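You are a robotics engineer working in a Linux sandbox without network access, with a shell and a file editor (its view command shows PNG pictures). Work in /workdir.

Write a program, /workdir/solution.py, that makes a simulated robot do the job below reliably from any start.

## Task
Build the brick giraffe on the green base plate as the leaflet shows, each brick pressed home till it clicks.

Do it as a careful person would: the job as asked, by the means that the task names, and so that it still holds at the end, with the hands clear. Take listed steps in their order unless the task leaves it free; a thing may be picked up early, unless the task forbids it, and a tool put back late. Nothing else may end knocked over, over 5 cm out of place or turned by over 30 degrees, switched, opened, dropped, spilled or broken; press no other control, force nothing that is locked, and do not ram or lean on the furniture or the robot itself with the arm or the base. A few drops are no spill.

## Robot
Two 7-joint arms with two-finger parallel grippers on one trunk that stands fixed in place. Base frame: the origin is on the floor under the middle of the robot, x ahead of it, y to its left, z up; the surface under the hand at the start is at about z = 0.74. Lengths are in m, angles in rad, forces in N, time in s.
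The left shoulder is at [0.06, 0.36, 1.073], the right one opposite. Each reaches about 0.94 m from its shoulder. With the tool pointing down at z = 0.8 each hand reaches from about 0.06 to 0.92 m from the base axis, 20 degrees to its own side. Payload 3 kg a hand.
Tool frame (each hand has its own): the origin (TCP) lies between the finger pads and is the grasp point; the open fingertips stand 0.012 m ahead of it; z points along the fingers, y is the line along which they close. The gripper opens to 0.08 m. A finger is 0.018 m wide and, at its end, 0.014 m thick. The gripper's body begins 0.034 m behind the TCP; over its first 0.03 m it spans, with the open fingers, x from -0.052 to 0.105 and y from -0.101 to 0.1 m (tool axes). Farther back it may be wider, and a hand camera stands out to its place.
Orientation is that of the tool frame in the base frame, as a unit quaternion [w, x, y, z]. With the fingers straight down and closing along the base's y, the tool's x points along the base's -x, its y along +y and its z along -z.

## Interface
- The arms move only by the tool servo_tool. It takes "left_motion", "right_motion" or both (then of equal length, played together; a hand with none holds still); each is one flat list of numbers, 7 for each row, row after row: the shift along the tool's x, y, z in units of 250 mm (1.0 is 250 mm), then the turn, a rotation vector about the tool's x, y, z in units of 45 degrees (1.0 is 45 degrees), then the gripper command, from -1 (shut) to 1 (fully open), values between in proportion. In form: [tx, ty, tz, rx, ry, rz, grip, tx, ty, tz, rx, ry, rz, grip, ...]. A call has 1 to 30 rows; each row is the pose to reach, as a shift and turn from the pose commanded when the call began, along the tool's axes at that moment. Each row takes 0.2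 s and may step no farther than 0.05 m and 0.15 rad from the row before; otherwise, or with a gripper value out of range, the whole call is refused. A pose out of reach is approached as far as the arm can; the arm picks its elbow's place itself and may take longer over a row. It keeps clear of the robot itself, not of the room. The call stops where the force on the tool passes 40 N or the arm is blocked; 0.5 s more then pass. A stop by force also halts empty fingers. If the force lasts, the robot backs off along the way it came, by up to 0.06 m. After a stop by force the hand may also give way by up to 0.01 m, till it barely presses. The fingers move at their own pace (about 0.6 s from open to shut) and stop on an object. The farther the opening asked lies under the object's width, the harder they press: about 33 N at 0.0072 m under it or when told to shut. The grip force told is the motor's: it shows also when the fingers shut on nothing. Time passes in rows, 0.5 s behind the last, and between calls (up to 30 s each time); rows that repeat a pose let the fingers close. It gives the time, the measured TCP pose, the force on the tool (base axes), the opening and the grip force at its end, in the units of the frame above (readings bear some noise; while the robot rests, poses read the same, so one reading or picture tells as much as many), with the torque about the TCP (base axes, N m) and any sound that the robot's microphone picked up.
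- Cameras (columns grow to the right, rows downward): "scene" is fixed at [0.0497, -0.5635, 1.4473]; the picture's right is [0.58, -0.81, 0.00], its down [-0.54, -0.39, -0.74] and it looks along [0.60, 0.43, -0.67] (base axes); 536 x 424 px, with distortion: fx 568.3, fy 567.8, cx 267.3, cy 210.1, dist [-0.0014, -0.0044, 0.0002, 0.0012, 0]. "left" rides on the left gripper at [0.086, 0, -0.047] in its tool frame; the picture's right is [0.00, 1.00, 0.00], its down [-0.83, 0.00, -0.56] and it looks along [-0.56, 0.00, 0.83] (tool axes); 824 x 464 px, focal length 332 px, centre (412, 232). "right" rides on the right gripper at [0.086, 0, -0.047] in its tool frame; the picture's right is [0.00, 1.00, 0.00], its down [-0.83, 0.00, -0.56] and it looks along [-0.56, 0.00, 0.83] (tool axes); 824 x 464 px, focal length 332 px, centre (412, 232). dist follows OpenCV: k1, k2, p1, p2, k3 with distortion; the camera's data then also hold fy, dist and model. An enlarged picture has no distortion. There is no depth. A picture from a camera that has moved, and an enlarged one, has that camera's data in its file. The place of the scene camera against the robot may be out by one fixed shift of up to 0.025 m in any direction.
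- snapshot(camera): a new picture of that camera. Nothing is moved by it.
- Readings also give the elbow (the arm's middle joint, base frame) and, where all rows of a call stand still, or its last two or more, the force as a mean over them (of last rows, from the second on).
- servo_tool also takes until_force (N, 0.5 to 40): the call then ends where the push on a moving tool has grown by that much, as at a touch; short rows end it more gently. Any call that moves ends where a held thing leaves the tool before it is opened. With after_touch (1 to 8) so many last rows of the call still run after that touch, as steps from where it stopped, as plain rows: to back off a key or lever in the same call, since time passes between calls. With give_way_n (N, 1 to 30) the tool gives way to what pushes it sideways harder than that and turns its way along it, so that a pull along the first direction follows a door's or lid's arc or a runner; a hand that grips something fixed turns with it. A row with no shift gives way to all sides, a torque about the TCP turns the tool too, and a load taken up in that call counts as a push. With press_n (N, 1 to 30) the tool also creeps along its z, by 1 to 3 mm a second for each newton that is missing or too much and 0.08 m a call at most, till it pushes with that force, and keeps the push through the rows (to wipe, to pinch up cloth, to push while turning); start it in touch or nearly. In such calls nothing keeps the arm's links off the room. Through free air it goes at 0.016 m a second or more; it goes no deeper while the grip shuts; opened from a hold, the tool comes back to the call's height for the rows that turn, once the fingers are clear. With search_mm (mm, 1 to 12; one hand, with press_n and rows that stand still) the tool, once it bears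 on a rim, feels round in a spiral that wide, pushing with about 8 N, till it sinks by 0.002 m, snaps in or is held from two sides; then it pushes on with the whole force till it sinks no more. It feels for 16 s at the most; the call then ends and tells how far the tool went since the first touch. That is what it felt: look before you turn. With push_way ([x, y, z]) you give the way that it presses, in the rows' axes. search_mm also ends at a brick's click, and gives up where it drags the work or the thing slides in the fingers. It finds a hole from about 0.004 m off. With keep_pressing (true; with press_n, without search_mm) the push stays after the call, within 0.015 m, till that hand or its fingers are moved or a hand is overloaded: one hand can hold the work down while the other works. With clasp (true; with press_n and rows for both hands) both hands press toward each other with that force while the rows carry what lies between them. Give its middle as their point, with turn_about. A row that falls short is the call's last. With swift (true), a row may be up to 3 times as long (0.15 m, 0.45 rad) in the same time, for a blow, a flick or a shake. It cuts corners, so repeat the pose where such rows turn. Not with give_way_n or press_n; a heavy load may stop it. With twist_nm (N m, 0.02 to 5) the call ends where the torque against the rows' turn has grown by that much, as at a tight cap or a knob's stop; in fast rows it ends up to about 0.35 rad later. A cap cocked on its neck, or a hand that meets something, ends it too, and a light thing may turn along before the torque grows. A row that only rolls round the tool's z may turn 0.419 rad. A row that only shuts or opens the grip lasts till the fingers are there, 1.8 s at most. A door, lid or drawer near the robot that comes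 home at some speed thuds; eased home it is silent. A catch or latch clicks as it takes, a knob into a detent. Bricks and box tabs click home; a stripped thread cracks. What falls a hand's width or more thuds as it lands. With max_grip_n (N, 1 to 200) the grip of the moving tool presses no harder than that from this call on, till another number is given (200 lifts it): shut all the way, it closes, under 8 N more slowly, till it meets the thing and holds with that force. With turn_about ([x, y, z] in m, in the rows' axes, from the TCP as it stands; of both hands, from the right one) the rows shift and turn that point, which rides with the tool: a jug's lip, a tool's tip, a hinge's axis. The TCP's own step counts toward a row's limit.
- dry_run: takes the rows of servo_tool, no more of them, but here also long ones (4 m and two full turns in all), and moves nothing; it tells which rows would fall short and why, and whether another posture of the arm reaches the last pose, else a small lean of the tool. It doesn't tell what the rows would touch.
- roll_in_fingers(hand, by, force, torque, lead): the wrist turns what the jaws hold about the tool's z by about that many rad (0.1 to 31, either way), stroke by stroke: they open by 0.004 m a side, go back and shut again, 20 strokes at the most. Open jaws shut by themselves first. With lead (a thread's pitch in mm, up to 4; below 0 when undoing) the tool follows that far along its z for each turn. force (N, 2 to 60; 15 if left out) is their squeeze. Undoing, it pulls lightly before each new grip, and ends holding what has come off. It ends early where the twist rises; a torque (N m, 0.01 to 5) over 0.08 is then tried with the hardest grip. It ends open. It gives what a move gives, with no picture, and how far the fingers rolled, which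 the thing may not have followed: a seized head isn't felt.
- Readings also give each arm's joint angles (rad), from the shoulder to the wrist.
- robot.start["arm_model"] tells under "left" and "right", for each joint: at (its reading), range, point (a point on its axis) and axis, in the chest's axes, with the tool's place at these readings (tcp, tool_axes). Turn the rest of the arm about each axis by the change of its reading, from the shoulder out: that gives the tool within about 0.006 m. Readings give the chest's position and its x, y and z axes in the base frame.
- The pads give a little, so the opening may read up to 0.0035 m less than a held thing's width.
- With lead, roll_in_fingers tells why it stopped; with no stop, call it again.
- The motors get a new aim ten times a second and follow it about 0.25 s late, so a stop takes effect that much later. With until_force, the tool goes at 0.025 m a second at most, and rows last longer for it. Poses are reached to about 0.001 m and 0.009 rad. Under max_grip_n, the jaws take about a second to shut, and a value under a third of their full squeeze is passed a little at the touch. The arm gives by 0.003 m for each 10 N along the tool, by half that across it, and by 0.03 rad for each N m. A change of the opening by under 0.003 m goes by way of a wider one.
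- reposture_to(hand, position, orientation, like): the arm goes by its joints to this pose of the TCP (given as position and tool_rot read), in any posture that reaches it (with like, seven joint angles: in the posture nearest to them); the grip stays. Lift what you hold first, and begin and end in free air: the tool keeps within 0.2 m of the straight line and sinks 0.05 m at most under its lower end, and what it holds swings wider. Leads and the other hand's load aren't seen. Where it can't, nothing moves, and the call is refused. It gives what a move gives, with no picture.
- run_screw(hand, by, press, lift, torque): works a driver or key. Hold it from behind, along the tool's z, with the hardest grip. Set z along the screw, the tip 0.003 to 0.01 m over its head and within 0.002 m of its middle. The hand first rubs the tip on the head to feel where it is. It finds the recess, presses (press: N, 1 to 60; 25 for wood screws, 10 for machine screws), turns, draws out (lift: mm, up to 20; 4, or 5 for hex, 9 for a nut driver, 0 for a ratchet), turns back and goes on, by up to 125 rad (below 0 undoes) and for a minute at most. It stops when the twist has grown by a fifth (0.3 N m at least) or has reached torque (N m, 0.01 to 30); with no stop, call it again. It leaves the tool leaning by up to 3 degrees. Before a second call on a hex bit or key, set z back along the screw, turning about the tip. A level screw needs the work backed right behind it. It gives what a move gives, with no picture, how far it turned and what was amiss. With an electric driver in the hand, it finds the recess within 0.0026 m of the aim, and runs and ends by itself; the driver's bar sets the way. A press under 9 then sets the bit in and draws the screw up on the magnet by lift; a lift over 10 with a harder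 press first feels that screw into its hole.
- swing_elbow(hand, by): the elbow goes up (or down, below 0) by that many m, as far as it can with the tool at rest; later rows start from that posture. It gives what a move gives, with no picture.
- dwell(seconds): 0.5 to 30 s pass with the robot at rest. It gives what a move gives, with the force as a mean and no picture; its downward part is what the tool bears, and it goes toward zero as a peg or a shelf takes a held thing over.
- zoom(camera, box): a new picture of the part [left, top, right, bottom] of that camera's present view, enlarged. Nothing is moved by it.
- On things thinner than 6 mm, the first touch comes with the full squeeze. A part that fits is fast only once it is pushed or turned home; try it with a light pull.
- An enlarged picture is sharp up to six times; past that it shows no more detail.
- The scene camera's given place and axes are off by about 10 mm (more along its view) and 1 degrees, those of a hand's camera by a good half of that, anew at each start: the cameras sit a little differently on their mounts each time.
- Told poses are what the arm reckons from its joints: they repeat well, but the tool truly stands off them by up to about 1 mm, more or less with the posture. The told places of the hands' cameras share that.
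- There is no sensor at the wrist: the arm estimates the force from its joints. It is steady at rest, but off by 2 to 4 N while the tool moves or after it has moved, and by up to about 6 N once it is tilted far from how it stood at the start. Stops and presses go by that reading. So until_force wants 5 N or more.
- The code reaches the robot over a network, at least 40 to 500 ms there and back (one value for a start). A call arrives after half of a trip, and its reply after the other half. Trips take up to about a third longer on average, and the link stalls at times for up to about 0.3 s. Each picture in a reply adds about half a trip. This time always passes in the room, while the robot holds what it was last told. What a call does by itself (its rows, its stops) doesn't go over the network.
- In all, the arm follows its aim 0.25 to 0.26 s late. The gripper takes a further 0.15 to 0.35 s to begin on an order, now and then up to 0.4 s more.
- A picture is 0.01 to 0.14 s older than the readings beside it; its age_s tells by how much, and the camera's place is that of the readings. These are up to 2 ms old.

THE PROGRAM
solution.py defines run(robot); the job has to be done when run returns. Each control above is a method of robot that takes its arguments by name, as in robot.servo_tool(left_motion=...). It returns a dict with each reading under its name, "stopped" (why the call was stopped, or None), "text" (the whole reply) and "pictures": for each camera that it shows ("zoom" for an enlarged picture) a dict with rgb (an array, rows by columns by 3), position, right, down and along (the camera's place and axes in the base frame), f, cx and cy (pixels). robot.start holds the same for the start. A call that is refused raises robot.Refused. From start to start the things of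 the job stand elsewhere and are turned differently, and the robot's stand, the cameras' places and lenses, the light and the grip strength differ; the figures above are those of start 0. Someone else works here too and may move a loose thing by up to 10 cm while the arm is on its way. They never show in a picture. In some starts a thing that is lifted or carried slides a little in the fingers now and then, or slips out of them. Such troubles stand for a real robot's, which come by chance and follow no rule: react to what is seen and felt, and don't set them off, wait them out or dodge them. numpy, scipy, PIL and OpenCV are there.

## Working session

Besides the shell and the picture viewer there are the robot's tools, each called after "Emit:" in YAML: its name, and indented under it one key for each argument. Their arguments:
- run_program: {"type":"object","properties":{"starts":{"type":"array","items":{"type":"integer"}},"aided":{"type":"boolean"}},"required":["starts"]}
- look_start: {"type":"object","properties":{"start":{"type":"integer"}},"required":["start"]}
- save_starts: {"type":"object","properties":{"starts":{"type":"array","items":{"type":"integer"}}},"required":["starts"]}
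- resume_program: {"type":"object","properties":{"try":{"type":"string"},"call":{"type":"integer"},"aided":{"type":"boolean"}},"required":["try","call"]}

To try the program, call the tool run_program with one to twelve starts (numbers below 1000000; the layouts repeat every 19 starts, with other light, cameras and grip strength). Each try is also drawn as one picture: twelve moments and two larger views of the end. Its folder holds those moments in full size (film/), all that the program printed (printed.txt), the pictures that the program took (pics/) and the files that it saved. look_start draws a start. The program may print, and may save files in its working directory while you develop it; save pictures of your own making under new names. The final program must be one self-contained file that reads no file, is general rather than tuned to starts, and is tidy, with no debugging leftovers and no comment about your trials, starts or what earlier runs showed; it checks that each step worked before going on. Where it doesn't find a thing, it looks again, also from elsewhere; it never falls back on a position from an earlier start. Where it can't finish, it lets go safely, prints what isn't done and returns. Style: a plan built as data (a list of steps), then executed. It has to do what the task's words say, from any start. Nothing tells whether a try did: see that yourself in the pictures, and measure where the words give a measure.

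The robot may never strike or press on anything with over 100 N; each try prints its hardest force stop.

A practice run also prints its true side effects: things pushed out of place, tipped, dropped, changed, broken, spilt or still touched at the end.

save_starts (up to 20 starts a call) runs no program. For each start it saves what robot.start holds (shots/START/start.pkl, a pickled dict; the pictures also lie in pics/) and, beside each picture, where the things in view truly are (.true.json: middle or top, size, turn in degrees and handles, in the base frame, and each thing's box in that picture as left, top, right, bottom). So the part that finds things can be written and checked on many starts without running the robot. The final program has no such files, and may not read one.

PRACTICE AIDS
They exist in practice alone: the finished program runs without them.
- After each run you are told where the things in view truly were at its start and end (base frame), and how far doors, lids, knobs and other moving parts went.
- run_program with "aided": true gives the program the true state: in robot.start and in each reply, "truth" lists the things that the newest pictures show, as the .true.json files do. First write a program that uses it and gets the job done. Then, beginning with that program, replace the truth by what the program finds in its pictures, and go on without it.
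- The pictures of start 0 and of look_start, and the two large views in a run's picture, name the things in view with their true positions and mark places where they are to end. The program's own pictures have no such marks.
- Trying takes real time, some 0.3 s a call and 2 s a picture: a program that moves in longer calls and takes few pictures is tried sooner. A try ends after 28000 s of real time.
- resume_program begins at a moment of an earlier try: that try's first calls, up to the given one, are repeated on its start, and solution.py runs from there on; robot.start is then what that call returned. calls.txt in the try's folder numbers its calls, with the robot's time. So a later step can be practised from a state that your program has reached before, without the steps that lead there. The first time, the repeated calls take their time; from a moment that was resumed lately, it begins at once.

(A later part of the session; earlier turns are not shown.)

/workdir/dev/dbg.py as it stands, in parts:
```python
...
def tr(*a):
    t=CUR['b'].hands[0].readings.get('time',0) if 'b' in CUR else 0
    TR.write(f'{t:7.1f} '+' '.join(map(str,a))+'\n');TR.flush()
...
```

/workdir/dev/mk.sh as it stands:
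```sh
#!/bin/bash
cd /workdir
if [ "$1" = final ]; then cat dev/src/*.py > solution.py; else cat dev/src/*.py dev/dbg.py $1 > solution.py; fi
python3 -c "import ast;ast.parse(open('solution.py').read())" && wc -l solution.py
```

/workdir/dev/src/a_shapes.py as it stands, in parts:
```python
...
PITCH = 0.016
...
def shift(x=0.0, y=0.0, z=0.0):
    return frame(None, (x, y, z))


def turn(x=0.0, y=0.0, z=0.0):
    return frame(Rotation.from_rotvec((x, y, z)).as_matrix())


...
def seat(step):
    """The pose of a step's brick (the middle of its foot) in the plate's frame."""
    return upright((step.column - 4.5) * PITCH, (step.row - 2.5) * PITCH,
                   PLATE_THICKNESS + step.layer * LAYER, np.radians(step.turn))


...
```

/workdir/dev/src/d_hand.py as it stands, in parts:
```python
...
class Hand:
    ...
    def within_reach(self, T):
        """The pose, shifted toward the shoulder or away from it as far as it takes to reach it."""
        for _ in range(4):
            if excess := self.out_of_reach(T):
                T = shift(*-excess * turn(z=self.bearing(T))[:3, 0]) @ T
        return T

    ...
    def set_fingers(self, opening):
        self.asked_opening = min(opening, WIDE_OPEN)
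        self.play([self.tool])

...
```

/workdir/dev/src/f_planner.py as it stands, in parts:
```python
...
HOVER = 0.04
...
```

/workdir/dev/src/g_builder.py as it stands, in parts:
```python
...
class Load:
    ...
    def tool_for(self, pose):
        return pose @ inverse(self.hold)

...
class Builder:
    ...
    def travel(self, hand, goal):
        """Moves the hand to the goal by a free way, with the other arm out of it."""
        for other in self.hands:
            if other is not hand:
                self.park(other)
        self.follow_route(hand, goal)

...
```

Emit:
run_program:
  starts: [66,70,76,77,78,79]

```text
start 66: the program ran to its end; ended at 722 s after 294 calls; force stops 0; side effects: none; picture: runs/022_start66/film.png
truly, at the start (base frame, m): green base plate middle [0.557, -0.048, 0.754], turned 91.0 degrees; black two-by-two brick middle [0.563, -0.167, 0.761], turned -28.0 degrees; black two-by-two brick middle [0.475, -0.166, 0.761], turned -150.0 degrees; light green two-by-two brick middle [0.468, -0.107, 0.761], turned -135.0 degrees; yellow two-by-two brick middle [0.644, -0.356, 0.761], turned 30.0 degrees; yellow two-by-two brick middle [0.66, -0.018, 0.761], turned -83.0 degrees; yellow two-by-two brick middle [0.417, 0.401, 0.752], turned -21.0 degrees; yellow two-by-two brick middle [0.392, -0.309, 0.752], turned 61.0 degrees; yellow two-by-six brick middle [0.469, 0.258, 0.761], turned 116.0 degrees; yellow two-by-two sloped brick middle [0.654, 0.152, 0.761], turned -178.0 degrees; brown two-by-two brick middle [0.552, 0.328, 0.761], turned -1.0 degrees; yellow two-by-two brick middle [0.389, 0.341, 0.752], turned -177.0 degrees; yellow two-by-two sloped brick middle [0.557, 0.407, 0.752],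 turned 67.0 degrees; brown two-by-two brick middle [0.698, -0.247, 0.761], turned 7.0 degrees; yellow two-by-two brick middle [0.494, 0.409, 0.752], turned 73.0 degrees; brown two-by-two brick middle [0.486, 0.113, 0.761], turned -172.0 degrees
truly, at the end (base frame, m): green base plate middle [0.559, -0.047, 0.754], turned 92.0 degrees; black two-by-two brick middle [0.558, -0.031, 0.767], turned 2.0 degrees; black two-by-two brick middle [0.56, -0.095, 0.767], turned -178.0 degrees; light green two-by-two brick middle [0.589, 0.018, 0.767], turned -178.0 degrees; yellow two-by-two brick middle [0.56, -0.095, 0.805], turned 2.0 degrees; yellow two-by-two brick middle [0.56, -0.095, 0.786], turned -88.0 degrees; yellow two-by-two brick middle [0.558, -0.031, 0.844], turned 2.0 degrees; yellow two-by-two brick middle [0.557, -0.031, 0.921], turned 2.0 degrees; yellow two-by-six brick middle [0.559, -0.063, 0.825], turned 92.0 degrees; yellow two-by-two sloped brick middle [0.56, -0.095, 0.844], turned -88.0 degrees; brown two-by-two brick middle [0.558, -0.031, 0.902], turned 2.0 degrees; yellow two-by-two brick middle [0.558, -0.031, 0.805], turned -178.0 degrees; yellow two-by-two sloped brick middle [0.559, -0.063, 0.863], turned -88.0 degrees; brown two-by-two brick middle [0.559, -0.063, 0.844], turned 92.0 degrees; yellow two-by-two brick middle [0.558, -0.031, 0.882], turned 92.0 degrees; brown two-by-two brick middle [0.558, -0.031, 0.863], turned -178.0 degrees
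20 of 20 bricks are built in
real 1195 sim 721.9

start 70: the program ran to its end; ended at 915 s after 377 calls; force stops 0; side effects: none; picture: runs/022_start70/film.png
truly, at the start (base frame, m): green base plate middle [0.575, -0.077, 0.754], turned -162.0 degrees; black two-by-two brick middle [0.522, -0.359, 0.761], turned 2.0 degrees; black two-by-two brick middle [0.616, -0.208, 0.761], turned -121.0 degrees; light green two-by-two brick middle [0.458, -0.272, 0.761], turned 162.0 degrees; yellow two-by-two brick middle [0.56, -0.246, 0.761], turned -23.0 degrees; yellow two-by-two brick middle [0.447, -0.028, 0.761], turned -176.0 degrees; yellow two-by-two brick middle [0.392, 0.192, 0.761], turned 156.0 degrees; yellow two-by-two brick middle [0.389, -0.089, 0.761], turned 168.0 degrees; yellow two-by-six brick middle [0.594, 0.296, 0.761], turned -86.0 degrees; yellow two-by-two sloped brick middle [0.354, 0.375, 0.752], turned 47.0 degrees; brown two-by-two brick middle [0.449, 0.267, 0.761], turned -23.0 degrees; yellow two-by-two brick middle [0.494, 0.1, 0.761], turned -6.0 degrees; yellow two-by-two sloped brick middle [0.77, 0.246, 0.752], turned 60.0 degrees; brown two-by-two brick middle [0.341, -0.384, 0.752], turned 48.0 degrees; yellow two-by-two brick middle [0.549, 0.15, 0.761], turned -164.0 degrees; brown two-by-two brick middle [0.612, 0.146, 0.761], turned -20.0 degrees
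truly, at the end (base frame, m): green base plate middle [0.58, -0.078, 0.754], turned -162.0 degrees; black two-by-two brick middle [0.565, -0.083, 0.767], turned 18.0 degrees; black two-by-two brick middle [0.626, -0.064, 0.767], turned -162.0 degrees; light green two-by-two brick middle [0.509, -0.067, 0.767], turned -163.0 degrees; yellow two-by-two brick middle [0.565, -0.083, 0.786], turned 18.0 degrees; yellow two-by-two brick middle [0.626, -0.064, 0.786], turned -162.0 degrees; yellow two-by-two brick middle [0.565, -0.083, 0.882], turned 108.0 degrees; yellow two-by-two brick middle [0.565, -0.083, 0.805], turned -162.0 degrees; yellow two-by-six brick middle [0.595, -0.074, 0.825], turned -162.0 degrees; yellow two-by-two sloped brick middle [0.595, -0.074, 0.863], turned 18.0 degrees; brown two-by-two brick middle [0.565, -0.083, 0.863], turned 18.0 degrees; yellow two-by-two brick middle [0.626, -0.064, 0.806], turned 18.0 degrees; yellow two-by-two sloped brick middle [0.626, -0.064, 0.844], turned 17.0 degrees; brown two-by-two brick middle [0.564, -0.083, 0.902], turned 18.0 degrees; yellow two-by-two brick middle [0.565, -0.083, 0.844], turned -162.0 degrees; brown two-by-two brick middle [0.595, -0.074, 0.844], turned -72.0 degrees
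  trouble: the brick slipped out of the fingers
  trouble: the brick slipped out of the fingers
20 of 20 bricks are built in
real 1547 sim 914.8

start 76: the program ran to its end; ended at 624 s after 291 calls; force stops 0; side effects: none; picture: runs/022_start76/film.png
truly, at the start (base frame, m): green base plate middle [0.619, -0.155, 0.754], turned -80.0 degrees; black two-by-two brick middle [0.748, -0.081, 0.761], turned 17.0 degrees; black two-by-two brick middle [0.702, -0.459, 0.761], turned -33.0 degrees; light green two-by-two brick middle [0.728, -0.321, 0.761], turned -17.0 degrees; yellow two-by-two brick middle [0.519, -0.151, 0.761], turned 43.0 degrees; yellow two-by-two brick middle [0.601, -0.415, 0.761], turned 135.0 degrees; yellow two-by-two brick middle [0.55, 0.368, 0.752], turned -97.0 degrees; yellow two-by-two brick middle [0.719, -0.003, 0.761], turned 69.0 degrees; yellow two-by-six brick middle [0.551, 0.236, 0.761], turned 148.0 degrees; yellow two-by-two sloped brick middle [0.439, 0.099, 0.752], turned -14.0 degrees; brown two-by-two brick middle [0.658, 0.226, 0.761], turned 74.0 degrees; yellow two-by-two brick middle [0.76, -0.194, 0.761], turned 172.0 degrees; yellow two-by-two sloped brick middle [0.584, 0.005, 0.761], turned 84.0 degrees; brown two-by-two brick middle [0.712, -0.172, 0.761], turned -9.0 degrees; yellow two-by-two brick middle [0.73, 0.139, 0.761], turned 169.0 degrees; brown two-by-two brick middle [0.638, 0.174, 0.761], turned -68.0 degrees
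truly, at the end (base frame, m): green base plate middle [0.62, -0.155, 0.754], turned -82.0 degrees; black two-by-two brick middle [0.627, -0.202, 0.767], turned 8.0 degrees; black two-by-two brick middle [0.618, -0.139, 0.767], turned 8.0 degrees; light green two-by-two brick middle [0.642, -0.087, 0.767], turned 8.0 degrees; yellow two-by-two brick middle [0.617, -0.139, 0.786], turned 8.0 degrees; yellow two-by-two brick middle [0.627, -0.202, 0.806], turned 98.0 degrees; yellow two-by-two brick middle [0.617, -0.139, 0.921], turned -82.0 degrees; yellow two-by-two brick middle [0.617, -0.139, 0.806], turned 98.0 degrees; yellow two-by-six brick middle [0.622, -0.171, 0.825], turned 98.0 degrees; yellow two-by-two sloped brick middle [0.621, -0.171, 0.863], turned -82.0 degrees; brown two-by-two brick middle [0.617, -0.139, 0.902], turned 98.0 degrees; yellow two-by-two brick middle [0.627, -0.202, 0.786], turned -172.0 degrees; yellow two-by-two sloped brick middle [0.626, -0.202, 0.844], turned -82.0 degrees; brown two-by-two brick middle [0.622, -0.171, 0.844], turned -82.0 degrees; yellow two-by-two brick middle [0.617, -0.139, 0.844], turned -172.0 degrees; brown two-by-two brick middle [0.617, -0.139, 0.863], turned -82.0 degrees
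20 of 20 bricks are built in
real 1097 sim 624.1

start 77: the program ran to its end; ended at 727 s after 284 calls; force stops 0; side effects: none; picture: runs/022_start77/film.png
truly, at the start (base frame, m): green base plate middle [0.504, -0.147, 0.754], turned 176.0 degrees; black two-by-two brick middle [0.706, -0.339, 0.761], turned 84.0 degrees; black two-by-two brick middle [0.5, -0.459, 0.761], turned -165.0 degrees; light green two-by-two brick middle [0.642, -0.102, 0.761], turned -139.0 degrees; yellow two-by-two brick middle [0.69, -0.174, 0.761], turned 87.0 degrees; yellow two-by-two brick middle [0.576, -0.425, 0.761], turned 155.0 degrees; yellow two-by-two brick middle [0.766, 0.153, 0.752], turned -44.0 degrees; yellow two-by-two brick middle [0.522, -0.301, 0.761], turned 82.0 degrees; yellow two-by-six brick middle [0.551, 0.065, 0.761], turned -120.0 degrees; yellow two-by-two sloped brick middle [0.541, 0.249, 0.761], turned -167.0 degrees; brown two-by-two brick middle [0.502, 0.378, 0.752], turned -95.0 degrees; yellow two-by-two brick middle [0.613, 0.175, 0.761], turned -16.0 degrees; yellow two-by-two sloped brick middle [0.471, 0.002, 0.761], turned 131.0 degrees; brown two-by-two brick middle [0.491, -0.41, 0.761], turned -91.0 degrees; yellow two-by-two brick middle [0.438, 0.368, 0.752], turned -120.0 degrees; brown two-by-two brick middle [0.7, 0.346, 0.752], turned -31.0 degrees
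truly, at the end (base frame, m): green base plate middle [0.505, -0.148, 0.754], turned 177.0 degrees; black two-by-two brick middle [0.457, -0.145, 0.767], turned 86.0 degrees; black two-by-two brick middle [0.521, -0.149, 0.767], turned 177.0 degrees; light green two-by-two brick middle [0.567, -0.184, 0.767], turned -93.0 degrees; yellow two-by-two brick middle [0.521, -0.149, 0.786], turned 87.0 degrees; yellow two-by-two brick middle [0.521, -0.149, 0.805], turned 177.0 degrees; yellow two-by-two brick middle [0.52, -0.148, 0.921], turned -94.0 degrees; yellow two-by-two brick middle [0.457, -0.145, 0.805], turned 86.0 degrees; yellow two-by-six brick middle [0.489, -0.146, 0.825], turned 177.0 degrees; yellow two-by-two sloped brick middle [0.489, -0.146, 0.863], turned 177.0 degrees; brown two-by-two brick middle [0.521, -0.148, 0.863], turned 177.0 degrees; yellow two-by-two brick middle [0.521, -0.148, 0.844], turned -3.0 degrees; yellow two-by-two sloped brick middle [0.457, -0.144, 0.844], turned 176.0 degrees; brown two-by-two brick middle [0.489, -0.146, 0.844], turned -93.0 degrees; yellow two-by-two brick middle [0.521, -0.148, 0.882], turned 176.0 degrees; brown two-by-two brick middle [0.521, -0.148, 0.902], turned -94.0 degrees
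20 of 20 bricks are built in
real 1217 sim 726.9

start 78: the program ran to its end; ended at 708 s after 307 calls; force stops 0; side effects: none; picture: runs/022_start78/film.png
truly, at the start (base frame, m): green base plate middle [0.607, -0.148, 0.754], turned 91.0 degrees; black two-by-two brick middle [0.557, -0.271, 0.761], turned 128.0 degrees; black two-by-two brick middle [0.729, -0.476, 0.761], turned 48.0 degrees; light green two-by-two brick middle [0.572, -0.338, 0.761], turned -163.0 degrees; yellow two-by-two brick middle [0.495, -0.44, 0.761], turned -33.0 degrees; yellow two-by-two brick middle [0.593, -0.487, 0.761], turned -175.0 degrees; yellow two-by-two brick middle [0.553, 0.155, 0.761], turned -155.0 degrees; yellow two-by-two brick middle [0.72, -0.258, 0.761], turned -70.0 degrees; yellow two-by-six brick middle [0.505, 0.309, 0.752], turned 52.0 degrees; yellow two-by-two sloped brick middle [0.648, 0.159, 0.761], turned -13.0 degrees; brown two-by-two brick middle [0.493, -0.244, 0.761], turned -56.0 degrees; yellow two-by-two brick middle [0.493, -0.075, 0.761], turned -40.0 degrees; yellow two-by-two sloped brick middle [0.722, -0.032, 0.761], turned -42.0 degrees; brown two-by-two brick middle [0.722, -0.331, 0.761], turned 133.0 degrees; yellow two-by-two brick middle [0.723, 0.226, 0.761], turned -77.0 degrees; brown two-by-two brick middle [0.643, 0.013, 0.761], turned -61.0 degrees
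truly, at the end (base frame, m): green base plate middle [0.608, -0.148, 0.754], turned 92.0 degrees; black two-by-two brick middle [0.61, -0.196, 0.767], turned 92.0 degrees; black two-by-two brick middle [0.608, -0.132, 0.767], turned 92.0 degrees; light green two-by-two brick middle [0.638, -0.083, 0.767], turned -178.0 degrees; yellow two-by-two brick middle [0.608, -0.132, 0.806], turned 2.0 degrees; yellow two-by-two brick middle [0.61, -0.196, 0.806], turned -178.0 degrees; yellow two-by-two brick middle [0.607, -0.132, 0.844], turned -178.0 degrees; yellow two-by-two brick middle [0.61, -0.196, 0.786], turned -88.0 degrees; yellow two-by-six brick middle [0.609, -0.164, 0.825], turned 92.0 degrees; yellow two-by-two sloped brick middle [0.608, -0.164, 0.863], turned -88.0 degrees; brown two-by-two brick middle [0.607, -0.132, 0.863], turned -88.0 degrees; yellow two-by-two brick middle [0.608, -0.132, 0.786], turned 2.0 degrees; yellow two-by-two sloped brick middle [0.61, -0.196, 0.844], turned -88.0 degrees; brown two-by-two brick middle [0.609, -0.164, 0.844], turned -178.0 degrees; yellow two-by-two brick middle [0.607, -0.132, 0.921], turned -88.0 degrees; brown two-by-two brick middle [0.607, -0.132, 0.901], turned -88.0 degrees
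20 of 20 bricks are built in
real 1357 sim 707.4

start 79: the program ran to its end; ended at 889 s after 360 calls; force stops 0; side effects: none; picture: runs/022_start79/film.png
truly, at the start (base frame, m): green base plate middle [0.611, -0.053, 0.754], turned -130.0 degrees; black two-by-two brick middle [0.646, -0.214, 0.761], turned 7.0 degrees; black two-by-two brick middle [0.642, -0.365, 0.761], turned -144.0 degrees; light green two-by-two brick middle [0.602, -0.265, 0.761], turned -114.0 degrees; yellow two-by-two brick middle [0.577, -0.339, 0.761], turned -117.0 degrees; yellow two-by-two brick middle [0.78, -0.417, 0.761], turned 170.0 degrees; yellow two-by-two brick middle [0.579, 0.099, 0.761], turned 167.0 degrees; yellow two-by-two brick middle [0.703, -0.324, 0.761], turned -109.0 degrees; yellow two-by-six brick middle [0.811, 0.362, 0.752], turned -132.0 degrees; yellow two-by-two sloped brick middle [0.589, 0.369, 0.752], turned -18.0 degrees; brown two-by-two brick middle [0.689, 0.183, 0.761], turned 93.0 degrees; yellow two-by-two brick middle [0.695, 0.359, 0.752], turned 58.0 degrees; yellow two-by-two sloped brick middle [0.604, 0.233, 0.761], turned -77.0 degrees; brown two-by-two brick middle [0.491, -0.206, 0.752], turned -150.0 degrees; yellow two-by-two brick middle [0.755, 0.095, 0.761], turned -178.0 degrees; brown two-by-two brick middle [0.757, 0.144, 0.761], turned 79.0 degrees
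truly, at the end (base frame, m): green base plate middle [0.611, -0.048, 0.754], turned -129.0 degrees; black two-by-two brick middle [0.58, -0.085, 0.767], turned 51.0 degrees; black two-by-two brick middle [0.621, -0.036, 0.767], turned -129.0 degrees; light green two-by-two brick middle [0.676, -0.019, 0.767], turned -129.0 degrees; yellow two-by-two brick middle [0.58, -0.085, 0.786], turned -129.0 degrees; yellow two-by-two brick middle [0.62, -0.036, 0.921], turned -129.0 degrees; yellow two-by-two brick middle [0.58, -0.085, 0.805], turned 141.0 degrees; yellow two-by-two brick middle [0.621, -0.036, 0.786], turned -129.0 degrees; yellow two-by-six brick middle [0.6, -0.06, 0.825], turned -129.0 degrees; yellow two-by-two sloped brick middle [0.6, -0.06, 0.863], turned -129.0 degrees; brown two-by-two brick middle [0.6, -0.06, 0.844], turned 51.0 degrees; yellow two-by-two brick middle [0.62, -0.036, 0.882], turned 51.0 degrees; yellow two-by-two sloped brick middle [0.58, -0.085, 0.844], turned -129.0 degrees; brown two-by-two brick middle [0.62, -0.036, 0.902], turned 51.0 degrees; yellow two-by-two brick middle [0.621, -0.036, 0.805], turned 140.0 degrees; brown two-by-two brick middle [0.62, -0.036, 0.863], turned 51.0 degrees
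  trouble: the brick slipped out of the fingers
  trouble: the brick slipped out of the fingers
20 of 20 bricks are built in
real 1547 sim 888.8
```

View /workdir/runs/022_start70/film.png

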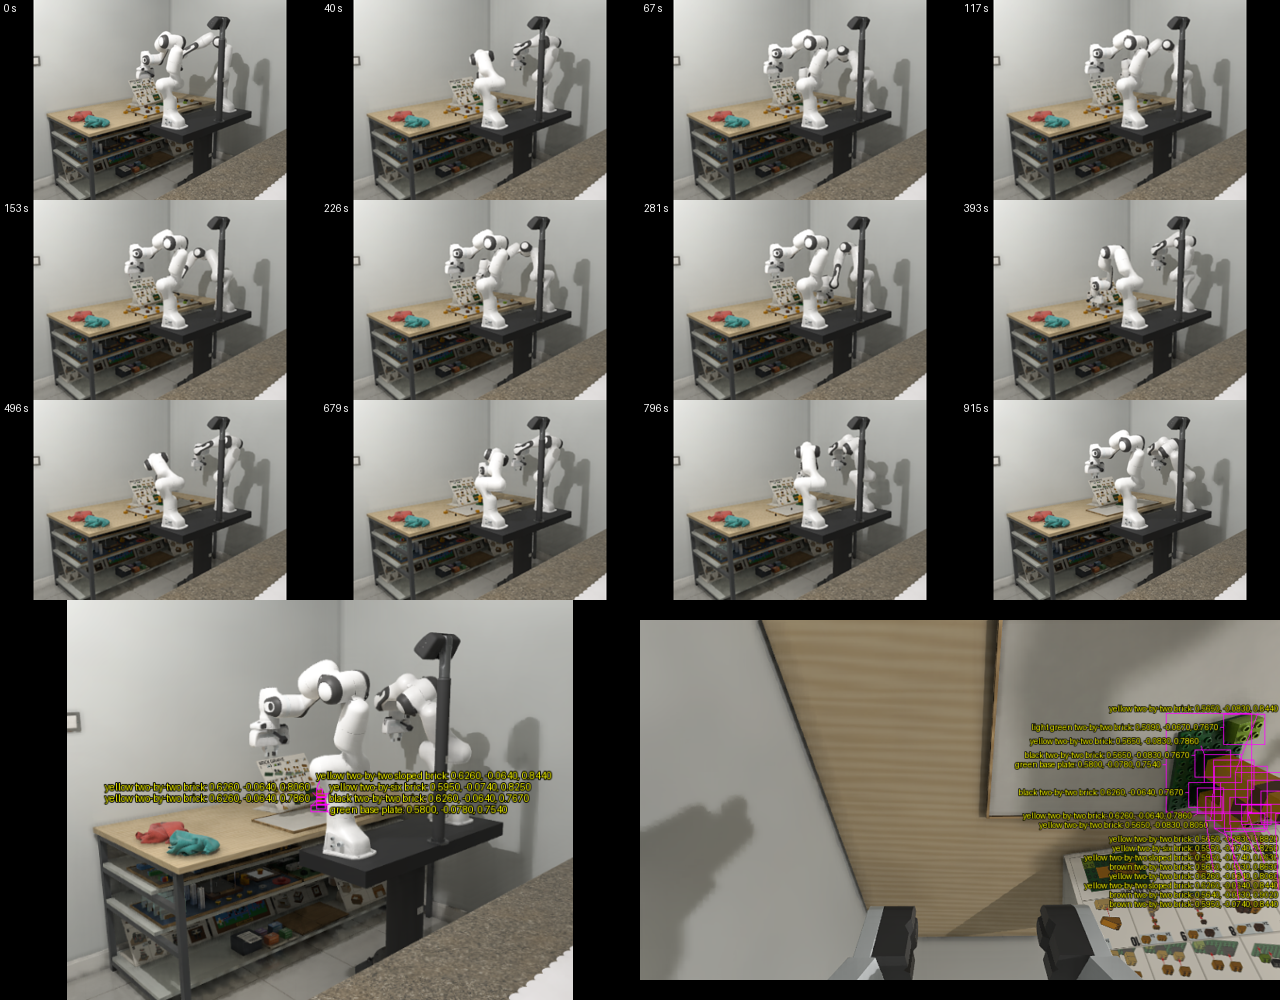

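```bash
cd /workdir; for r in runs/022_*; do echo $r; grep -c "set_on False" $r/trace.txt; grep -E "PRINT|recover|lay_down" $r/trace.txt | head -20; done; cat dev/exp6.py; cat dev/exp7.py; ls runs/022_start70
```

```text
runs/022_start66
1
  521.4 lay_down [466.4  58.8 748.7] h146.1 tilt0.0
  684.0 lay_down [ 451.8 -135.7  748.7] h8.5 tilt0.0
  721.9 PRINT 20 of 20 bricks are built in
runs/022_start70
1
  177.8 PRINT   trouble: the brick slipped out of the fingers
  177.8 recover 
  400.4 PRINT   trouble: the brick slipped out of the fingers
  400.4 recover 
  578.8 lay_down [518.3  13.2 749.1] h92.5 tilt0.0
  653.4 lay_down [547.5  43.  749.1] h-83.4 tilt0.0
  732.6 lay_down [ 620.4 -195.7  749.1] h116.6 tilt0.0
  914.8 PRINT 20 of 20 bricks are built in
runs/022_start76
1
  306.3 lay_down [ 566.3 -441.5  748.5] h-39.0 tilt0.0
  350.1 lay_down [ 546.5 -202.5  748.5] h-169.0 tilt0.0
  538.5 lay_down [673.5  -5.2 748.5] h148.8 tilt0.0
  624.1 PRINT 20 of 20 bricks are built in
runs/022_start77
0
  529.0 lay_down [ 467.  -423.9  749. ] h51.2 tilt0.0
  576.7 lay_down [538.3 -34.7 749. ] h-99.7 tilt0.0
  726.9 PRINT 20 of 20 bricks are built in
runs/022_start78
3
  530.4 lay_down [514.3 -39.8 749.2] h-34.8 tilt0.0
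  580.6 lay_down [ 632.  -278.6  749.2] h108.4 tilt0.0
  707.4 PRINT 20 of 20 bricks are built in
runs/022_start79
3
  167.8 PRINT   trouble: the brick slipped out of the fingers
  167.8 recover 
  580.2 PRINT   trouble: the brick slipped out of the fingers
  580.2 recover 
  669.9 lay_down [711.6  39.6 748.6] h34.0 tilt0.0
  699.0 lay_down [ 565.7 -334.3  748.6] h63.1 tilt0.0
  802.1 lay_down [ 682.4 -154.8  748.6] h118.5 tilt0.0
  888.8 PRINT 20 of 20 bricks are built in


_prep2=Builder.prepare
def prepare(self):
    _prep2(self);sc=self.scene
    rng=np.random.default_rng(int(abs(sc.plate[0,3])*1e6))
    kinds=['2x2','horn',['2x2 slope','2x3 slope'][rng.integers(2)],['2x3','2x6','2x2'][rng.integers(3)]]
    for n,kind in enumerate(kinds):
      try:
        c=[(g.cost+rng.random(),g) for br in sc.bricks if br.kind==kind and br.laid_at is None for g in carrying_grasps(sc,self.hands,br)[:1]]
        g=min(c,key=lambda x:x[0])[1]
        if not self.pick(g) and not self.pick(carrying_grasps(sc,self.hands,g.brick)[0]): continue
        h=g.hand;spot=next(free_spots(sc,h,g.brick,g.grip._replace(rest=turn(y=.2)),True))
        p=sc.plate[:3,3] if n==0 else spot[:3,3]
        T=upright(*p[:2],.749+.115,h.bearing(shift(*p))-h.sign*WRIST_MIDDLE)@turn(*[(.9,0),(0,1.0),(.9,0),(-.9,0)][rng.integers(4)])@DOWN
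        if not h.reaches(T): T=upright(*p[:2],.749+.115,h.bearing(shift(*p)))@turn(x=.9)@DOWN
        self.travel(h,h.within_reach(T));h.set_fingers(.07);self.load=None;tr('DROPPED',g.brick.colour,kind,showt(T))
        g.brick.pose=shift(*p);g.brick.laid_at=0;sc.bricks.append(g.brick)
      except (Trouble,StopIteration,ValueError,IndexError) as e: tr('EXP',repr(e));self.free_hands()
    self.survey();tr('AFTER DROPS',[brs(x) for x in sc.bricks if not x.kind or sc.astray(x)])
Builder.prepare=prepare

# exercise "caught": pretend that a brick which has gone on has missed
_set_on=Builder.set_on
def fake(self,step,nudge):
    r=_set_on(self,step,nudge)
    if r and self.scene.built in (0,2,4,7,12,16,18,19): tr('FAKE miss');return False
    return r
Builder.set_on=fake
calls.txt
film
film.png
log.pkl
pics
printed.txt
solution.py
trace.txt
```

```bash
cd /workdir; cat > dev/exp8.py <<'EOF'

# pretend that the plate has been moved: the belief is shifted once a brick is in the hand
_build_in=Builder.build_in
RNG={}
def moved(self,step):
    sc=self.scene
    if 'r' not in RNG:
        RNG['r']=np.random.default_rng(int(abs(sc.plate[0,3])*1e6));RNG['at']={0,*RNG['r'].choice([1,2],1),*RNG['r'].choice(np.arange(3,9),2)}
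    r=RNG['r']
    if sc.built in RNG['at']:
        RNG['at'].remove(sc.built)
        a=r.uniform(0,6.28);d=r.uniform(.012,.1)
        v=np.array([np.cos(a),np.sin(a)])*d
        if r.random()<.5: v=np.round(v/PITCH)*PITCH+r.normal(0,.001,2)
        sc.plate=sc.plate@shift(*v)@turn(z=r.normal(0,.02)*(r.random()<.7))
        tr('FAKE move',np.round(v*1e3,1))
    return _build_in(self,step)
Builder.build_in=moved
_co=Builder.carry_out
def co(self,i):
    if i<10: _co(self,i)
Builder.carry_out=co
EOF
dev/mk.sh dev/exp8.py
```

```text
1980 solution.py
```

Emit:
run_program:
  starts: [66,57,58,60,63,67]

```text
start 66: the program ran to its end; ended at 622 s after 245 calls; force stops 0; side effects: none; picture: runs/023_start66/film.png
truly, at the start (base frame, m): green base plate middle [0.557, -0.048, 0.754], turned 91.0 degrees; black two-by-two brick middle [0.563, -0.167, 0.761], turned -28.0 degrees; black two-by-two brick middle [0.475, -0.166, 0.761], turned -150.0 degrees; light green two-by-two brick middle [0.468, -0.107, 0.761], turned -135.0 degrees; yellow two-by-two brick middle [0.644, -0.356, 0.761], turned 30.0 degrees; yellow two-by-two brick middle [0.66, -0.018, 0.761], turned -83.0 degrees; yellow two-by-two brick middle [0.417, 0.401, 0.752], turned -21.0 degrees; yellow two-by-two brick middle [0.392, -0.309, 0.752], turned 61.0 degrees; yellow two-by-six brick middle [0.469, 0.258, 0.761], turned 116.0 degrees; yellow two-by-two sloped brick middle [0.654, 0.152, 0.761], turned -178.0 degrees; brown two-by-two brick middle [0.552, 0.328, 0.761], turned -1.0 degrees; yellow two-by-two brick middle [0.389, 0.341, 0.752], turned -177.0 degrees; yellow two-by-two sloped brick middle [0.557, 0.407, 0.752], turned 67.0 degrees; brown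 two-by-two brick middle [0.698, -0.247, 0.761], turned 7.0 degrees; yellow two-by-two brick middle [0.494, 0.409, 0.752], turned 73.0 degrees; brown two-by-two brick middle [0.486, 0.113, 0.761], turned -172.0 degrees
truly, at the end (base frame, m): green base plate middle [0.557, -0.047, 0.754], turned 92.0 degrees; black two-by-two brick middle [0.558, -0.063, 0.767], turned 2.0 degrees; black two-by-two brick middle [0.555, 0.001, 0.767], turned -178.0 degrees; light green two-by-two brick middle [0.528, -0.112, 0.767], turned -178.0 degrees; yellow two-by-two brick middle [0.558, -0.063, 0.805], turned 3.0 degrees; yellow two-by-two brick middle [0.555, 0.001, 0.786], turned -87.0 degrees; yellow two-by-two brick middle [0.555, 0.001, 0.805], turned 2.0 degrees; yellow two-by-two brick middle [0.392, -0.309, 0.752], turned 61.0 degrees; yellow two-by-six brick middle [0.557, -0.031, 0.825], turned 92.0 degrees; yellow two-by-two sloped brick middle [0.654, 0.152, 0.761], turned -178.0 degrees; brown two-by-two brick middle [0.552, 0.328, 0.761], turned -1.0 degrees; yellow two-by-two brick middle [0.558, -0.063, 0.844], turned -178.0 degrees; yellow two-by-two sloped brick middle [0.557, 0.407, 0.752], turned 67.0 degrees; brown two-by-two brick middle [0.698, -0.247, 0.761], turned 7.0 degrees; yellow two-by-two brick middle [0.494, 0.409, 0.752], turned 73.0 degrees; brown two-by-two brick middle [0.557, -0.031, 0.844], turned -177.0 degrees
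  trouble: the model is not where it was
  trouble: the model is not where it was
  trouble: the model is not where it was
  trouble: the model is not where it was
not done: leaflet step 6, yellow 2x2 slope
not done: leaflet step 7, brown 2x2
not done: leaflet step 7, yellow 2x2 slope
not done: leaflet step 8, yellow 2x2
not done: leaflet step 8, brown 2x2
not done: leaflet step 9, yellow 2x2
not done: leaflet step 9, yellow 2x3
not done: leaflet step 10, yellow 2x3 slope
not done: leaflet step 11, black horn
not done: leaflet step 11, black horn
10 of 20 bricks are built in
real 1064 sim 621.6

start 57: the program ran to its end; ended at 618 s after 254 calls; force stops 0; side effects: none; picture: runs/023_start57/film.png
truly, at the start (base frame, m): green base plate middle [0.619, -0.155, 0.754], turned -80.0 degrees; black two-by-two brick middle [0.748, -0.081, 0.761], turned 17.0 degrees; black two-by-two brick middle [0.702, -0.459, 0.761], turned -33.0 degrees; light green two-by-two brick middle [0.728, -0.321, 0.761], turned -17.0 degrees; yellow two-by-two brick middle [0.519, -0.151, 0.761], turned 43.0 degrees; yellow two-by-two brick middle [0.601, -0.415, 0.761], turned 135.0 degrees; yellow two-by-two brick middle [0.55, 0.368, 0.752], turned -97.0 degrees; yellow two-by-two brick middle [0.719, -0.003, 0.761], turned 69.0 degrees; yellow two-by-six brick middle [0.551, 0.236, 0.761], turned 148.0 degrees; yellow two-by-two sloped brick middle [0.439, 0.099, 0.752], turned -14.0 degrees; brown two-by-two brick middle [0.658, 0.226, 0.761], turned 74.0 degrees; yellow two-by-two brick middle [0.76, -0.194, 0.761], turned 172.0 degrees; yellow two-by-two sloped brick middle [0.584, 0.005, 0.761], turned 84.0 degrees; brown two-by-two brick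 middle [0.712, -0.172, 0.761], turned -9.0 degrees; yellow two-by-two brick middle [0.73, 0.139, 0.761], turned 169.0 degrees; brown two-by-two brick middle [0.638, 0.174, 0.761], turned -68.0 degrees
truly, at the end (base frame, m): green base plate middle [0.617, -0.155, 0.754], turned -80.0 degrees; black two-by-two brick middle [0.614, -0.14, 0.767], turned 10.0 degrees; black two-by-two brick middle [0.626, -0.203, 0.767], turned 10.0 degrees; light green two-by-two brick middle [0.637, -0.087, 0.767], turned 100.0 degrees; yellow two-by-two brick middle [0.614, -0.14, 0.786], turned 11.0 degrees; yellow two-by-two brick middle [0.626, -0.203, 0.805], turned 101.0 degrees; yellow two-by-two brick middle [0.55, 0.368, 0.752], turned -97.0 degrees; yellow two-by-two brick middle [0.614, -0.14, 0.844], turned 11.0 degrees; yellow two-by-six brick middle [0.62, -0.171, 0.825], turned 101.0 degrees; yellow two-by-two sloped brick middle [0.439, 0.099, 0.752], turned -14.0 degrees; brown two-by-two brick middle [0.658, 0.226, 0.761], turned 74.0 degrees; yellow two-by-two brick middle [0.626, -0.203, 0.786], turned -169.0 degrees; yellow two-by-two sloped brick middle [0.584, 0.005, 0.761], turned 84.0 degrees; brown two-by-two brick middle [0.619, -0.171, 0.844], turned -79.0 degrees; yellow two-by-two brick middle [0.614, -0.14, 0.806], turned -170.0 degrees; brown two-by-two brick middle [0.638, 0.174, 0.761], turned -68.0 degrees
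  trouble: the model is not where it was
  trouble: the model is not where it was
  trouble: the model is not where it was
  trouble: the brick slipped out of the fingers
  trouble: the model is not where it was
not done: leaflet step 6, yellow 2x2 slope
not done: leaflet step 7, brown 2x2
not done: leaflet step 7, yellow 2x2 slope
not done: leaflet step 8, yellow 2x2
not done: leaflet step 8, brown 2x2
not done: leaflet step 9, yellow 2x2
not done: leaflet step 9, yellow 2x3
not done: leaflet step 10, yellow 2x3 slope
not done: leaflet step 11, black horn
not done: leaflet step 11, black horn
10 of 20 bricks are built in
real 1114 sim 617.9

start 58: the program ran to its end; ended at 539 s after 235 calls; force stops 0; side effects: none; picture: runs/023_start58/film.png
truly, at the start (base frame, m): green base plate middle [0.504, -0.147, 0.754], turned 176.0 degrees; black two-by-two brick middle [0.706, -0.339, 0.761], turned 84.0 degrees; black two-by-two brick middle [0.5, -0.459, 0.761], turned -165.0 degrees; light green two-by-two brick middle [0.642, -0.102, 0.761], turned -139.0 degrees; yellow two-by-two brick middle [0.69, -0.174, 0.761], turned 87.0 degrees; yellow two-by-two brick middle [0.576, -0.425, 0.761], turned 155.0 degrees; yellow two-by-two brick middle [0.766, 0.153, 0.752], turned -44.0 degrees; yellow two-by-two brick middle [0.522, -0.301, 0.761], turned 82.0 degrees; yellow two-by-six brick middle [0.551, 0.065, 0.761], turned -120.0 degrees; yellow two-by-two sloped brick middle [0.541, 0.249, 0.761], turned -167.0 degrees; brown two-by-two brick middle [0.503, 0.377, 0.752], turned -95.0 degrees; yellow two-by-two brick middle [0.613, 0.175, 0.761], turned -16.0 degrees; yellow two-by-two sloped brick middle [0.471, 0.002, 0.761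], turned 131.0 degrees; brown two-by-two brick middle [0.491, -0.41, 0.761], turned -91.0 degrees; yellow two-by-two brick middle [0.438, 0.368, 0.752], turned -120.0 degrees; brown two-by-two brick middle [0.7, 0.346, 0.752], turned -31.0 degrees
truly, at the end (base frame, m): green base plate middle [0.509, -0.148, 0.754], turned 175.0 degrees; black two-by-two brick middle [0.556, -0.152, 0.767], turned 175.0 degrees; black two-by-two brick middle [0.493, -0.147, 0.767], turned 175.0 degrees; light green two-by-two brick middle [0.447, -0.111, 0.767], turned 175.0 degrees; yellow two-by-two brick middle [0.493, -0.146, 0.805], turned 175.0 degrees; yellow two-by-two brick middle [0.556, -0.152, 0.805], turned 175.0 degrees; yellow two-by-two brick middle [0.766, 0.153, 0.752], turned -44.0 degrees; yellow two-by-two brick middle [0.493, -0.147, 0.786], turned 85.0 degrees; yellow two-by-six brick middle [0.525, -0.149, 0.825], turned 175.0 degrees; yellow two-by-two sloped brick middle [0.541, 0.249, 0.761], turned -167.0 degrees; brown two-by-two brick middle [0.503, 0.377, 0.752], turned -95.0 degrees; yellow two-by-two brick middle [0.493, -0.146, 0.844], turned -5.0 degrees; yellow two-by-two sloped brick middle [0.471, 0.002, 0.761], turned 131.0 degrees; brown two-by-two brick middle [0.525, -0.149, 0.844], turned -5.0 degrees; yellow two-by-two brick middle [0.438, 0.368, 0.752], turned -120.0 degrees; brown two-by-two brick middle [0.7, 0.346, 0.752], turned -31.0 degrees
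  trouble: the model is not where it was
  trouble: the model is not where it was
  trouble: the model is not where it was
  trouble: the model is not where it was
not done: leaflet step 6, yellow 2x2 slope
not done: leaflet step 7, brown 2x2
not done: leaflet step 7, yellow 2x2 slope
not done: leaflet step 8, yellow 2x2
not done: leaflet step 8, brown 2x2
not done: leaflet step 9, yellow 2x2
not done: leaflet step 9, yellow 2x3
not done: leaflet step 10, yellow 2x3 slope
not done: leaflet step 11, black horn
not done: leaflet step 11, black horn
10 of 20 bricks are built in
real 987 sim 539.1

start 60: the program ran to its end; ended at 596 s after 260 calls; force stops 0; side effects: none; picture: runs/023_start60/film.png
truly, at the start (base frame, m): green base plate middle [0.611, -0.053, 0.754], turned -130.0 degrees; black two-by-two brick middle [0.646, -0.214, 0.761], turned 7.0 degrees; black two-by-two brick middle [0.642, -0.365, 0.761], turned -144.0 degrees; light green two-by-two brick middle [0.602, -0.265, 0.761], turned -114.0 degrees; yellow two-by-two brick middle [0.577, -0.339, 0.761], turned -117.0 degrees; yellow two-by-two brick middle [0.78, -0.417, 0.761], turned 170.0 degrees; yellow two-by-two brick middle [0.579, 0.099, 0.761], turned 167.0 degrees; yellow two-by-two brick middle [0.703, -0.324, 0.761], turned -109.0 degrees; yellow two-by-six brick middle [0.811, 0.361, 0.752], turned -132.0 degrees; yellow two-by-two sloped brick middle [0.589, 0.369, 0.752], turned -18.0 degrees; brown two-by-two brick middle [0.689, 0.183, 0.761], turned 93.0 degrees; yellow two-by-two brick middle [0.695, 0.359, 0.752], turned 58.0 degrees; yellow two-by-two sloped brick middle [0.604, 0.233, 0.761], turned -77.0 degrees; brown two-by-two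 brick middle [0.491, -0.207, 0.752], turned -150.0 degrees; yellow two-by-two brick middle [0.755, 0.095, 0.761], turned -178.0 degrees; brown two-by-two brick middle [0.757, 0.144, 0.761], turned 79.0 degrees
truly, at the end (base frame, m): green base plate middle [0.613, -0.053, 0.754], turned -131.0 degrees; black two-by-two brick middle [0.645, -0.017, 0.767], turned 139.0 degrees; black two-by-two brick middle [0.603, -0.065, 0.767], turned -131.0 degrees; light green two-by-two brick middle [0.547, -0.08, 0.767], turned -131.0 degrees; yellow two-by-two brick middle [0.603, -0.065, 0.805], turned -131.0 degrees; yellow two-by-two brick middle [0.78, -0.417, 0.761], turned 170.0 degrees; yellow two-by-two brick middle [0.645, -0.017, 0.786], turned 139.0 degrees; yellow two-by-two brick middle [0.603, -0.065, 0.844], turned -41.0 degrees; yellow two-by-six brick middle [0.624, -0.041, 0.825], turned -131.0 degrees; yellow two-by-two sloped brick middle [0.589, 0.369, 0.752], turned -18.0 degrees; brown two-by-two brick middle [0.624, -0.041, 0.844], turned 49.0 degrees; yellow two-by-two brick middle [0.645, -0.017, 0.805], turned 49.0 degrees; yellow two-by-two sloped brick middle [0.604, 0.233, 0.761], turned -78.0 degrees; brown two-by-two brick middle [0.491, -0.207, 0.752], turned -150.0 degrees; yellow two-by-two brick middle [0.603, -0.065, 0.786], turned 139.0 degrees; brown two-by-two brick middle [0.757, 0.144, 0.761], turned 79.0 degrees
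  trouble: the model is not where it was
  trouble: the model is not where it was
  trouble: the model is not where it was
  trouble: the model is not where it was
  trouble: the brick slipped out of the fingers
not done: leaflet step 6, yellow 2x2 slope
not done: leaflet step 7, brown 2x2
not done: leaflet step 7, yellow 2x2 slope
not done: leaflet step 8, yellow 2x2
not done: leaflet step 8, brown 2x2
not done: leaflet step 9, yellow 2x2
not done: leaflet step 9, yellow 2x3
not done: leaflet step 10, yellow 2x3 slope
not done: leaflet step 11, black horn
not done: leaflet step 11, black horn
10 of 20 bricks are built in
real 1014 sim 595.5

start 63: the program ran to its end; ended at 535 s after 231 calls; force stops 0; side effects: none; picture: runs/023_start63/film.png
truly, at the start (base frame, m): green base plate middle [0.485, -0.111, 0.754], turned 5.0 degrees; black two-by-two brick middle [0.638, -0.201, 0.761], turned 149.0 degrees; black two-by-two brick middle [0.406, -0.395, 0.761], turned -46.0 degrees; light green two-by-two brick middle [0.627, -0.143, 0.761], turned 168.0 degrees; yellow two-by-two brick middle [0.555, -0.399, 0.761], turned -50.0 degrees; yellow two-by-two brick middle [0.615, -0.064, 0.761], turned 131.0 degrees; yellow two-by-two brick middle [0.429, 0.308, 0.761], turned 98.0 degrees; yellow two-by-two brick middle [0.52, -0.335, 0.761], turned -84.0 degrees; yellow two-by-six brick middle [0.641, 0.049, 0.761], turned -72.0 degrees; yellow two-by-two sloped brick middle [0.458, 0.423, 0.752], turned 10.0 degrees; brown two-by-two brick middle [0.467, 0.107, 0.761], turned 3.0 degrees; yellow two-by-two brick middle [0.476, 0.203, 0.761], turned -47.0 degrees; yellow two-by-two sloped brick middle [0.643, 0.312, 0.761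], turned 31.0 degrees; brown two-by-two brick middle [0.456, -0.347, 0.761], turned 63.0 degrees; yellow two-by-two brick middle [0.627, 0.251, 0.761], turned 160.0 degrees; brown two-by-two brick middle [0.653, 0.184, 0.761], turned 4.0 degrees
truly, at the end (base frame, m): green base plate middle [0.485, -0.109, 0.754], turned 4.0 degrees; black two-by-two brick middle [0.533, -0.105, 0.767], turned -86.0 degrees; black two-by-two brick middle [0.47, -0.11, 0.767], turned 4.0 degrees; light green two-by-two brick middle [0.419, -0.082, 0.767], turned -176.0 degrees; yellow two-by-two brick middle [0.433, -0.39, 0.761], turned -34.0 degrees; yellow two-by-two brick middle [0.533, -0.105, 0.786], turned 94.0 degrees; yellow two-by-two brick middle [0.429, 0.308, 0.761], turned 98.0 degrees; yellow two-by-two brick middle [0.47, -0.11, 0.786], turned -86.0 degrees; yellow two-by-six brick middle [0.501, -0.108, 0.825], turned -176.0 degrees; yellow two-by-two sloped brick middle [0.458, 0.423, 0.752], turned 10.0 degrees; brown two-by-two brick middle [0.501, -0.108, 0.844], turned -86.0 degrees; yellow two-by-two brick middle [0.47, -0.11, 0.805], turned -86.0 degrees; yellow two-by-two sloped brick middle [0.643, 0.312, 0.761], turned 31.0 degrees; brown two-by-two brick middle [0.456, -0.347, 0.761], turned 63.0 degrees; yellow two-by-two brick middle [0.47, -0.11, 0.844], turned -176.0 degrees; brown two-by-two brick middle [0.653, 0.184, 0.761], turned 4.0 degrees
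  trouble: the model is not where it was
  trouble: the model is not where it was
  trouble: the model is not where it was
  trouble: the model is not where it was
not done: leaflet step 6, yellow 2x2 slope
not done: leaflet step 7, brown 2x2
not done: leaflet step 7, yellow 2x2 slope
not done: leaflet step 8, yellow 2x2
not done: leaflet step 8, brown 2x2
not done: leaflet step 9, yellow 2x2
not done: leaflet step 9, yellow 2x3
not done: leaflet step 10, yellow 2x3 slope
not done: leaflet step 11, black horn
not done: leaflet step 11, black horn
10 of 20 bricks are built in
real 948 sim 535.4

start 67: the program ran to its end; ended at 647 s after 247 calls; force stops 0; side effects: none; picture: runs/023_start67/film.png
truly, at the start (base frame, m): green base plate middle [0.417, -0.102, 0.754], turned 68.0 degrees; black two-by-two brick middle [0.528, -0.071, 0.761], turned -27.0 degrees; black two-by-two brick middle [0.578, -0.302, 0.761], turned 31.0 degrees; light green two-by-two brick middle [0.349, -0.407, 0.761], turned 96.0 degrees; yellow two-by-two brick middle [0.556, -0.459, 0.761], turned 179.0 degrees; yellow two-by-two brick middle [0.49, -0.305, 0.761], turned 6.0 degrees; yellow two-by-two brick middle [0.357, 0.03, 0.761], turned 120.0 degrees; yellow two-by-two brick middle [0.542, -0.229, 0.761], turned -93.0 degrees; yellow two-by-six brick middle [0.352, 0.244, 0.761], turned -69.0 degrees; yellow two-by-two sloped brick middle [0.446, 0.079, 0.761], turned 170.0 degrees; brown two-by-two brick middle [0.653, 0.277, 0.752], turned 84.0 degrees; yellow two-by-two brick middle [0.522, 0.246, 0.761], turned 50.0 degrees; yellow two-by-two sloped brick middle [0.367, 0.095, 0.761], turned 51.0 degrees; brown two-by-two brick middle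 [0.41, -0.418, 0.761], turned -69.0 degrees; yellow two-by-two brick middle [0.581, 0.093, 0.761], turned 164.0 degrees; brown two-by-two brick middle [0.478, 0.025, 0.761], turned -71.0 degrees
truly, at the end (base frame, m): green base plate middle [0.414, -0.101, 0.754], turned 68.0 degrees; black two-by-two brick middle [0.42, -0.086, 0.767], turned -112.0 degrees; black two-by-two brick middle [0.396, -0.145, 0.767], turned 68.0 degrees; light green two-by-two brick middle [0.468, -0.054, 0.767], turned -112.0 degrees; yellow two-by-two brick middle [0.556, -0.459, 0.761], turned 179.0 degrees; yellow two-by-two brick middle [0.42, -0.086, 0.805], turned -22.0 degrees; yellow two-by-two brick middle [0.396, -0.145, 0.805], turned 158.0 degrees; yellow two-by-two brick middle [0.396, -0.145, 0.786], turned -112.0 degrees; yellow two-by-six brick middle [0.408, -0.116, 0.825], turned -112.0 degrees; yellow two-by-two sloped brick middle [0.446, 0.079, 0.761], turned 170.0 degrees; brown two-by-two brick middle [0.653, 0.277, 0.752], turned 84.0 degrees; yellow two-by-two brick middle [0.42, -0.086, 0.844], turned 68.0 degrees; yellow two-by-two sloped brick middle [0.367, 0.095, 0.761], turned 51.0 degrees; brown two-by-two brick middle [0.41, -0.418, 0.761], turned -69.0 degrees; yellow two-by-two brick middle [0.42, -0.086, 0.786], turned 158.0 degrees; brown two-by-two brick middle [0.408, -0.116, 0.844], turned -112.0 degrees
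  trouble: the model is not where it was
  trouble: the model is not where it was
  trouble: the model is not where it was
  trouble: the model is not where it was
not done: leaflet step 6, yellow 2x2 slope
not done: leaflet step 7, brown 2x2
not done: leaflet step 7, yellow 2x2 slope
not done: leaflet step 8, yellow 2x2
not done: leaflet step 8, brown 2x2
not done: leaflet step 9, yellow 2x2
not done: leaflet step 9, yellow 2x3
not done: leaflet step 10, yellow 2x3 slope
not done: leaflet step 11, black horn
not done: leaflet step 11, black horn
10 of 20 bricks are built in
real 1133 sim 646.4
```

```bash
cd /workdir; ls runs | tail -7; grep -h -A0 "FAKE" runs/023_*/trace.txt | wc -l
cat > dev/exp9.py <<'EOF'

# let the brick fall from just beside its seat, at three of the later steps
_build_in=Builder.build_in
RNG={}
def dropping(self,step):
    sc,load=self.scene,self.load
    if 'r' not in RNG:
        RNG['r']=r=np.random.default_rng(int(abs(sc.plate[0,3])*1e6));RNG['at']={int(r.choice([8,9,10,11,12])),int(r.choice([13,14,15,16])),int(r.choice([16,17,18,19]))}
    r=RNG['r']
    if sc.built in RNG['at']:
        RNG['at'].remove(sc.built)
        v=np.array([r.uniform(-.03,.02),r.choice([-1,1])*r.uniform(.018,.036)])
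        self.travel(load.hand,load.hand.within_reach(shift(z=HOVER)@load.tool_for(sc.plate@shift(*v)@seat(step))))
        load.hand.set_fingers(.07);load.hand.set_fingers(0);tr('DROPPED',step.colour,step.kind,np.round(v*1e3))
    return _build_in(self,step)
Builder.build_in=dropping
EOF
dev/mk.sh dev/exp9.py
```

```text
022_start79
023_start57
023_start58
023_start60
023_start63
023_start66
023_start67
47
1974 solution.py
```

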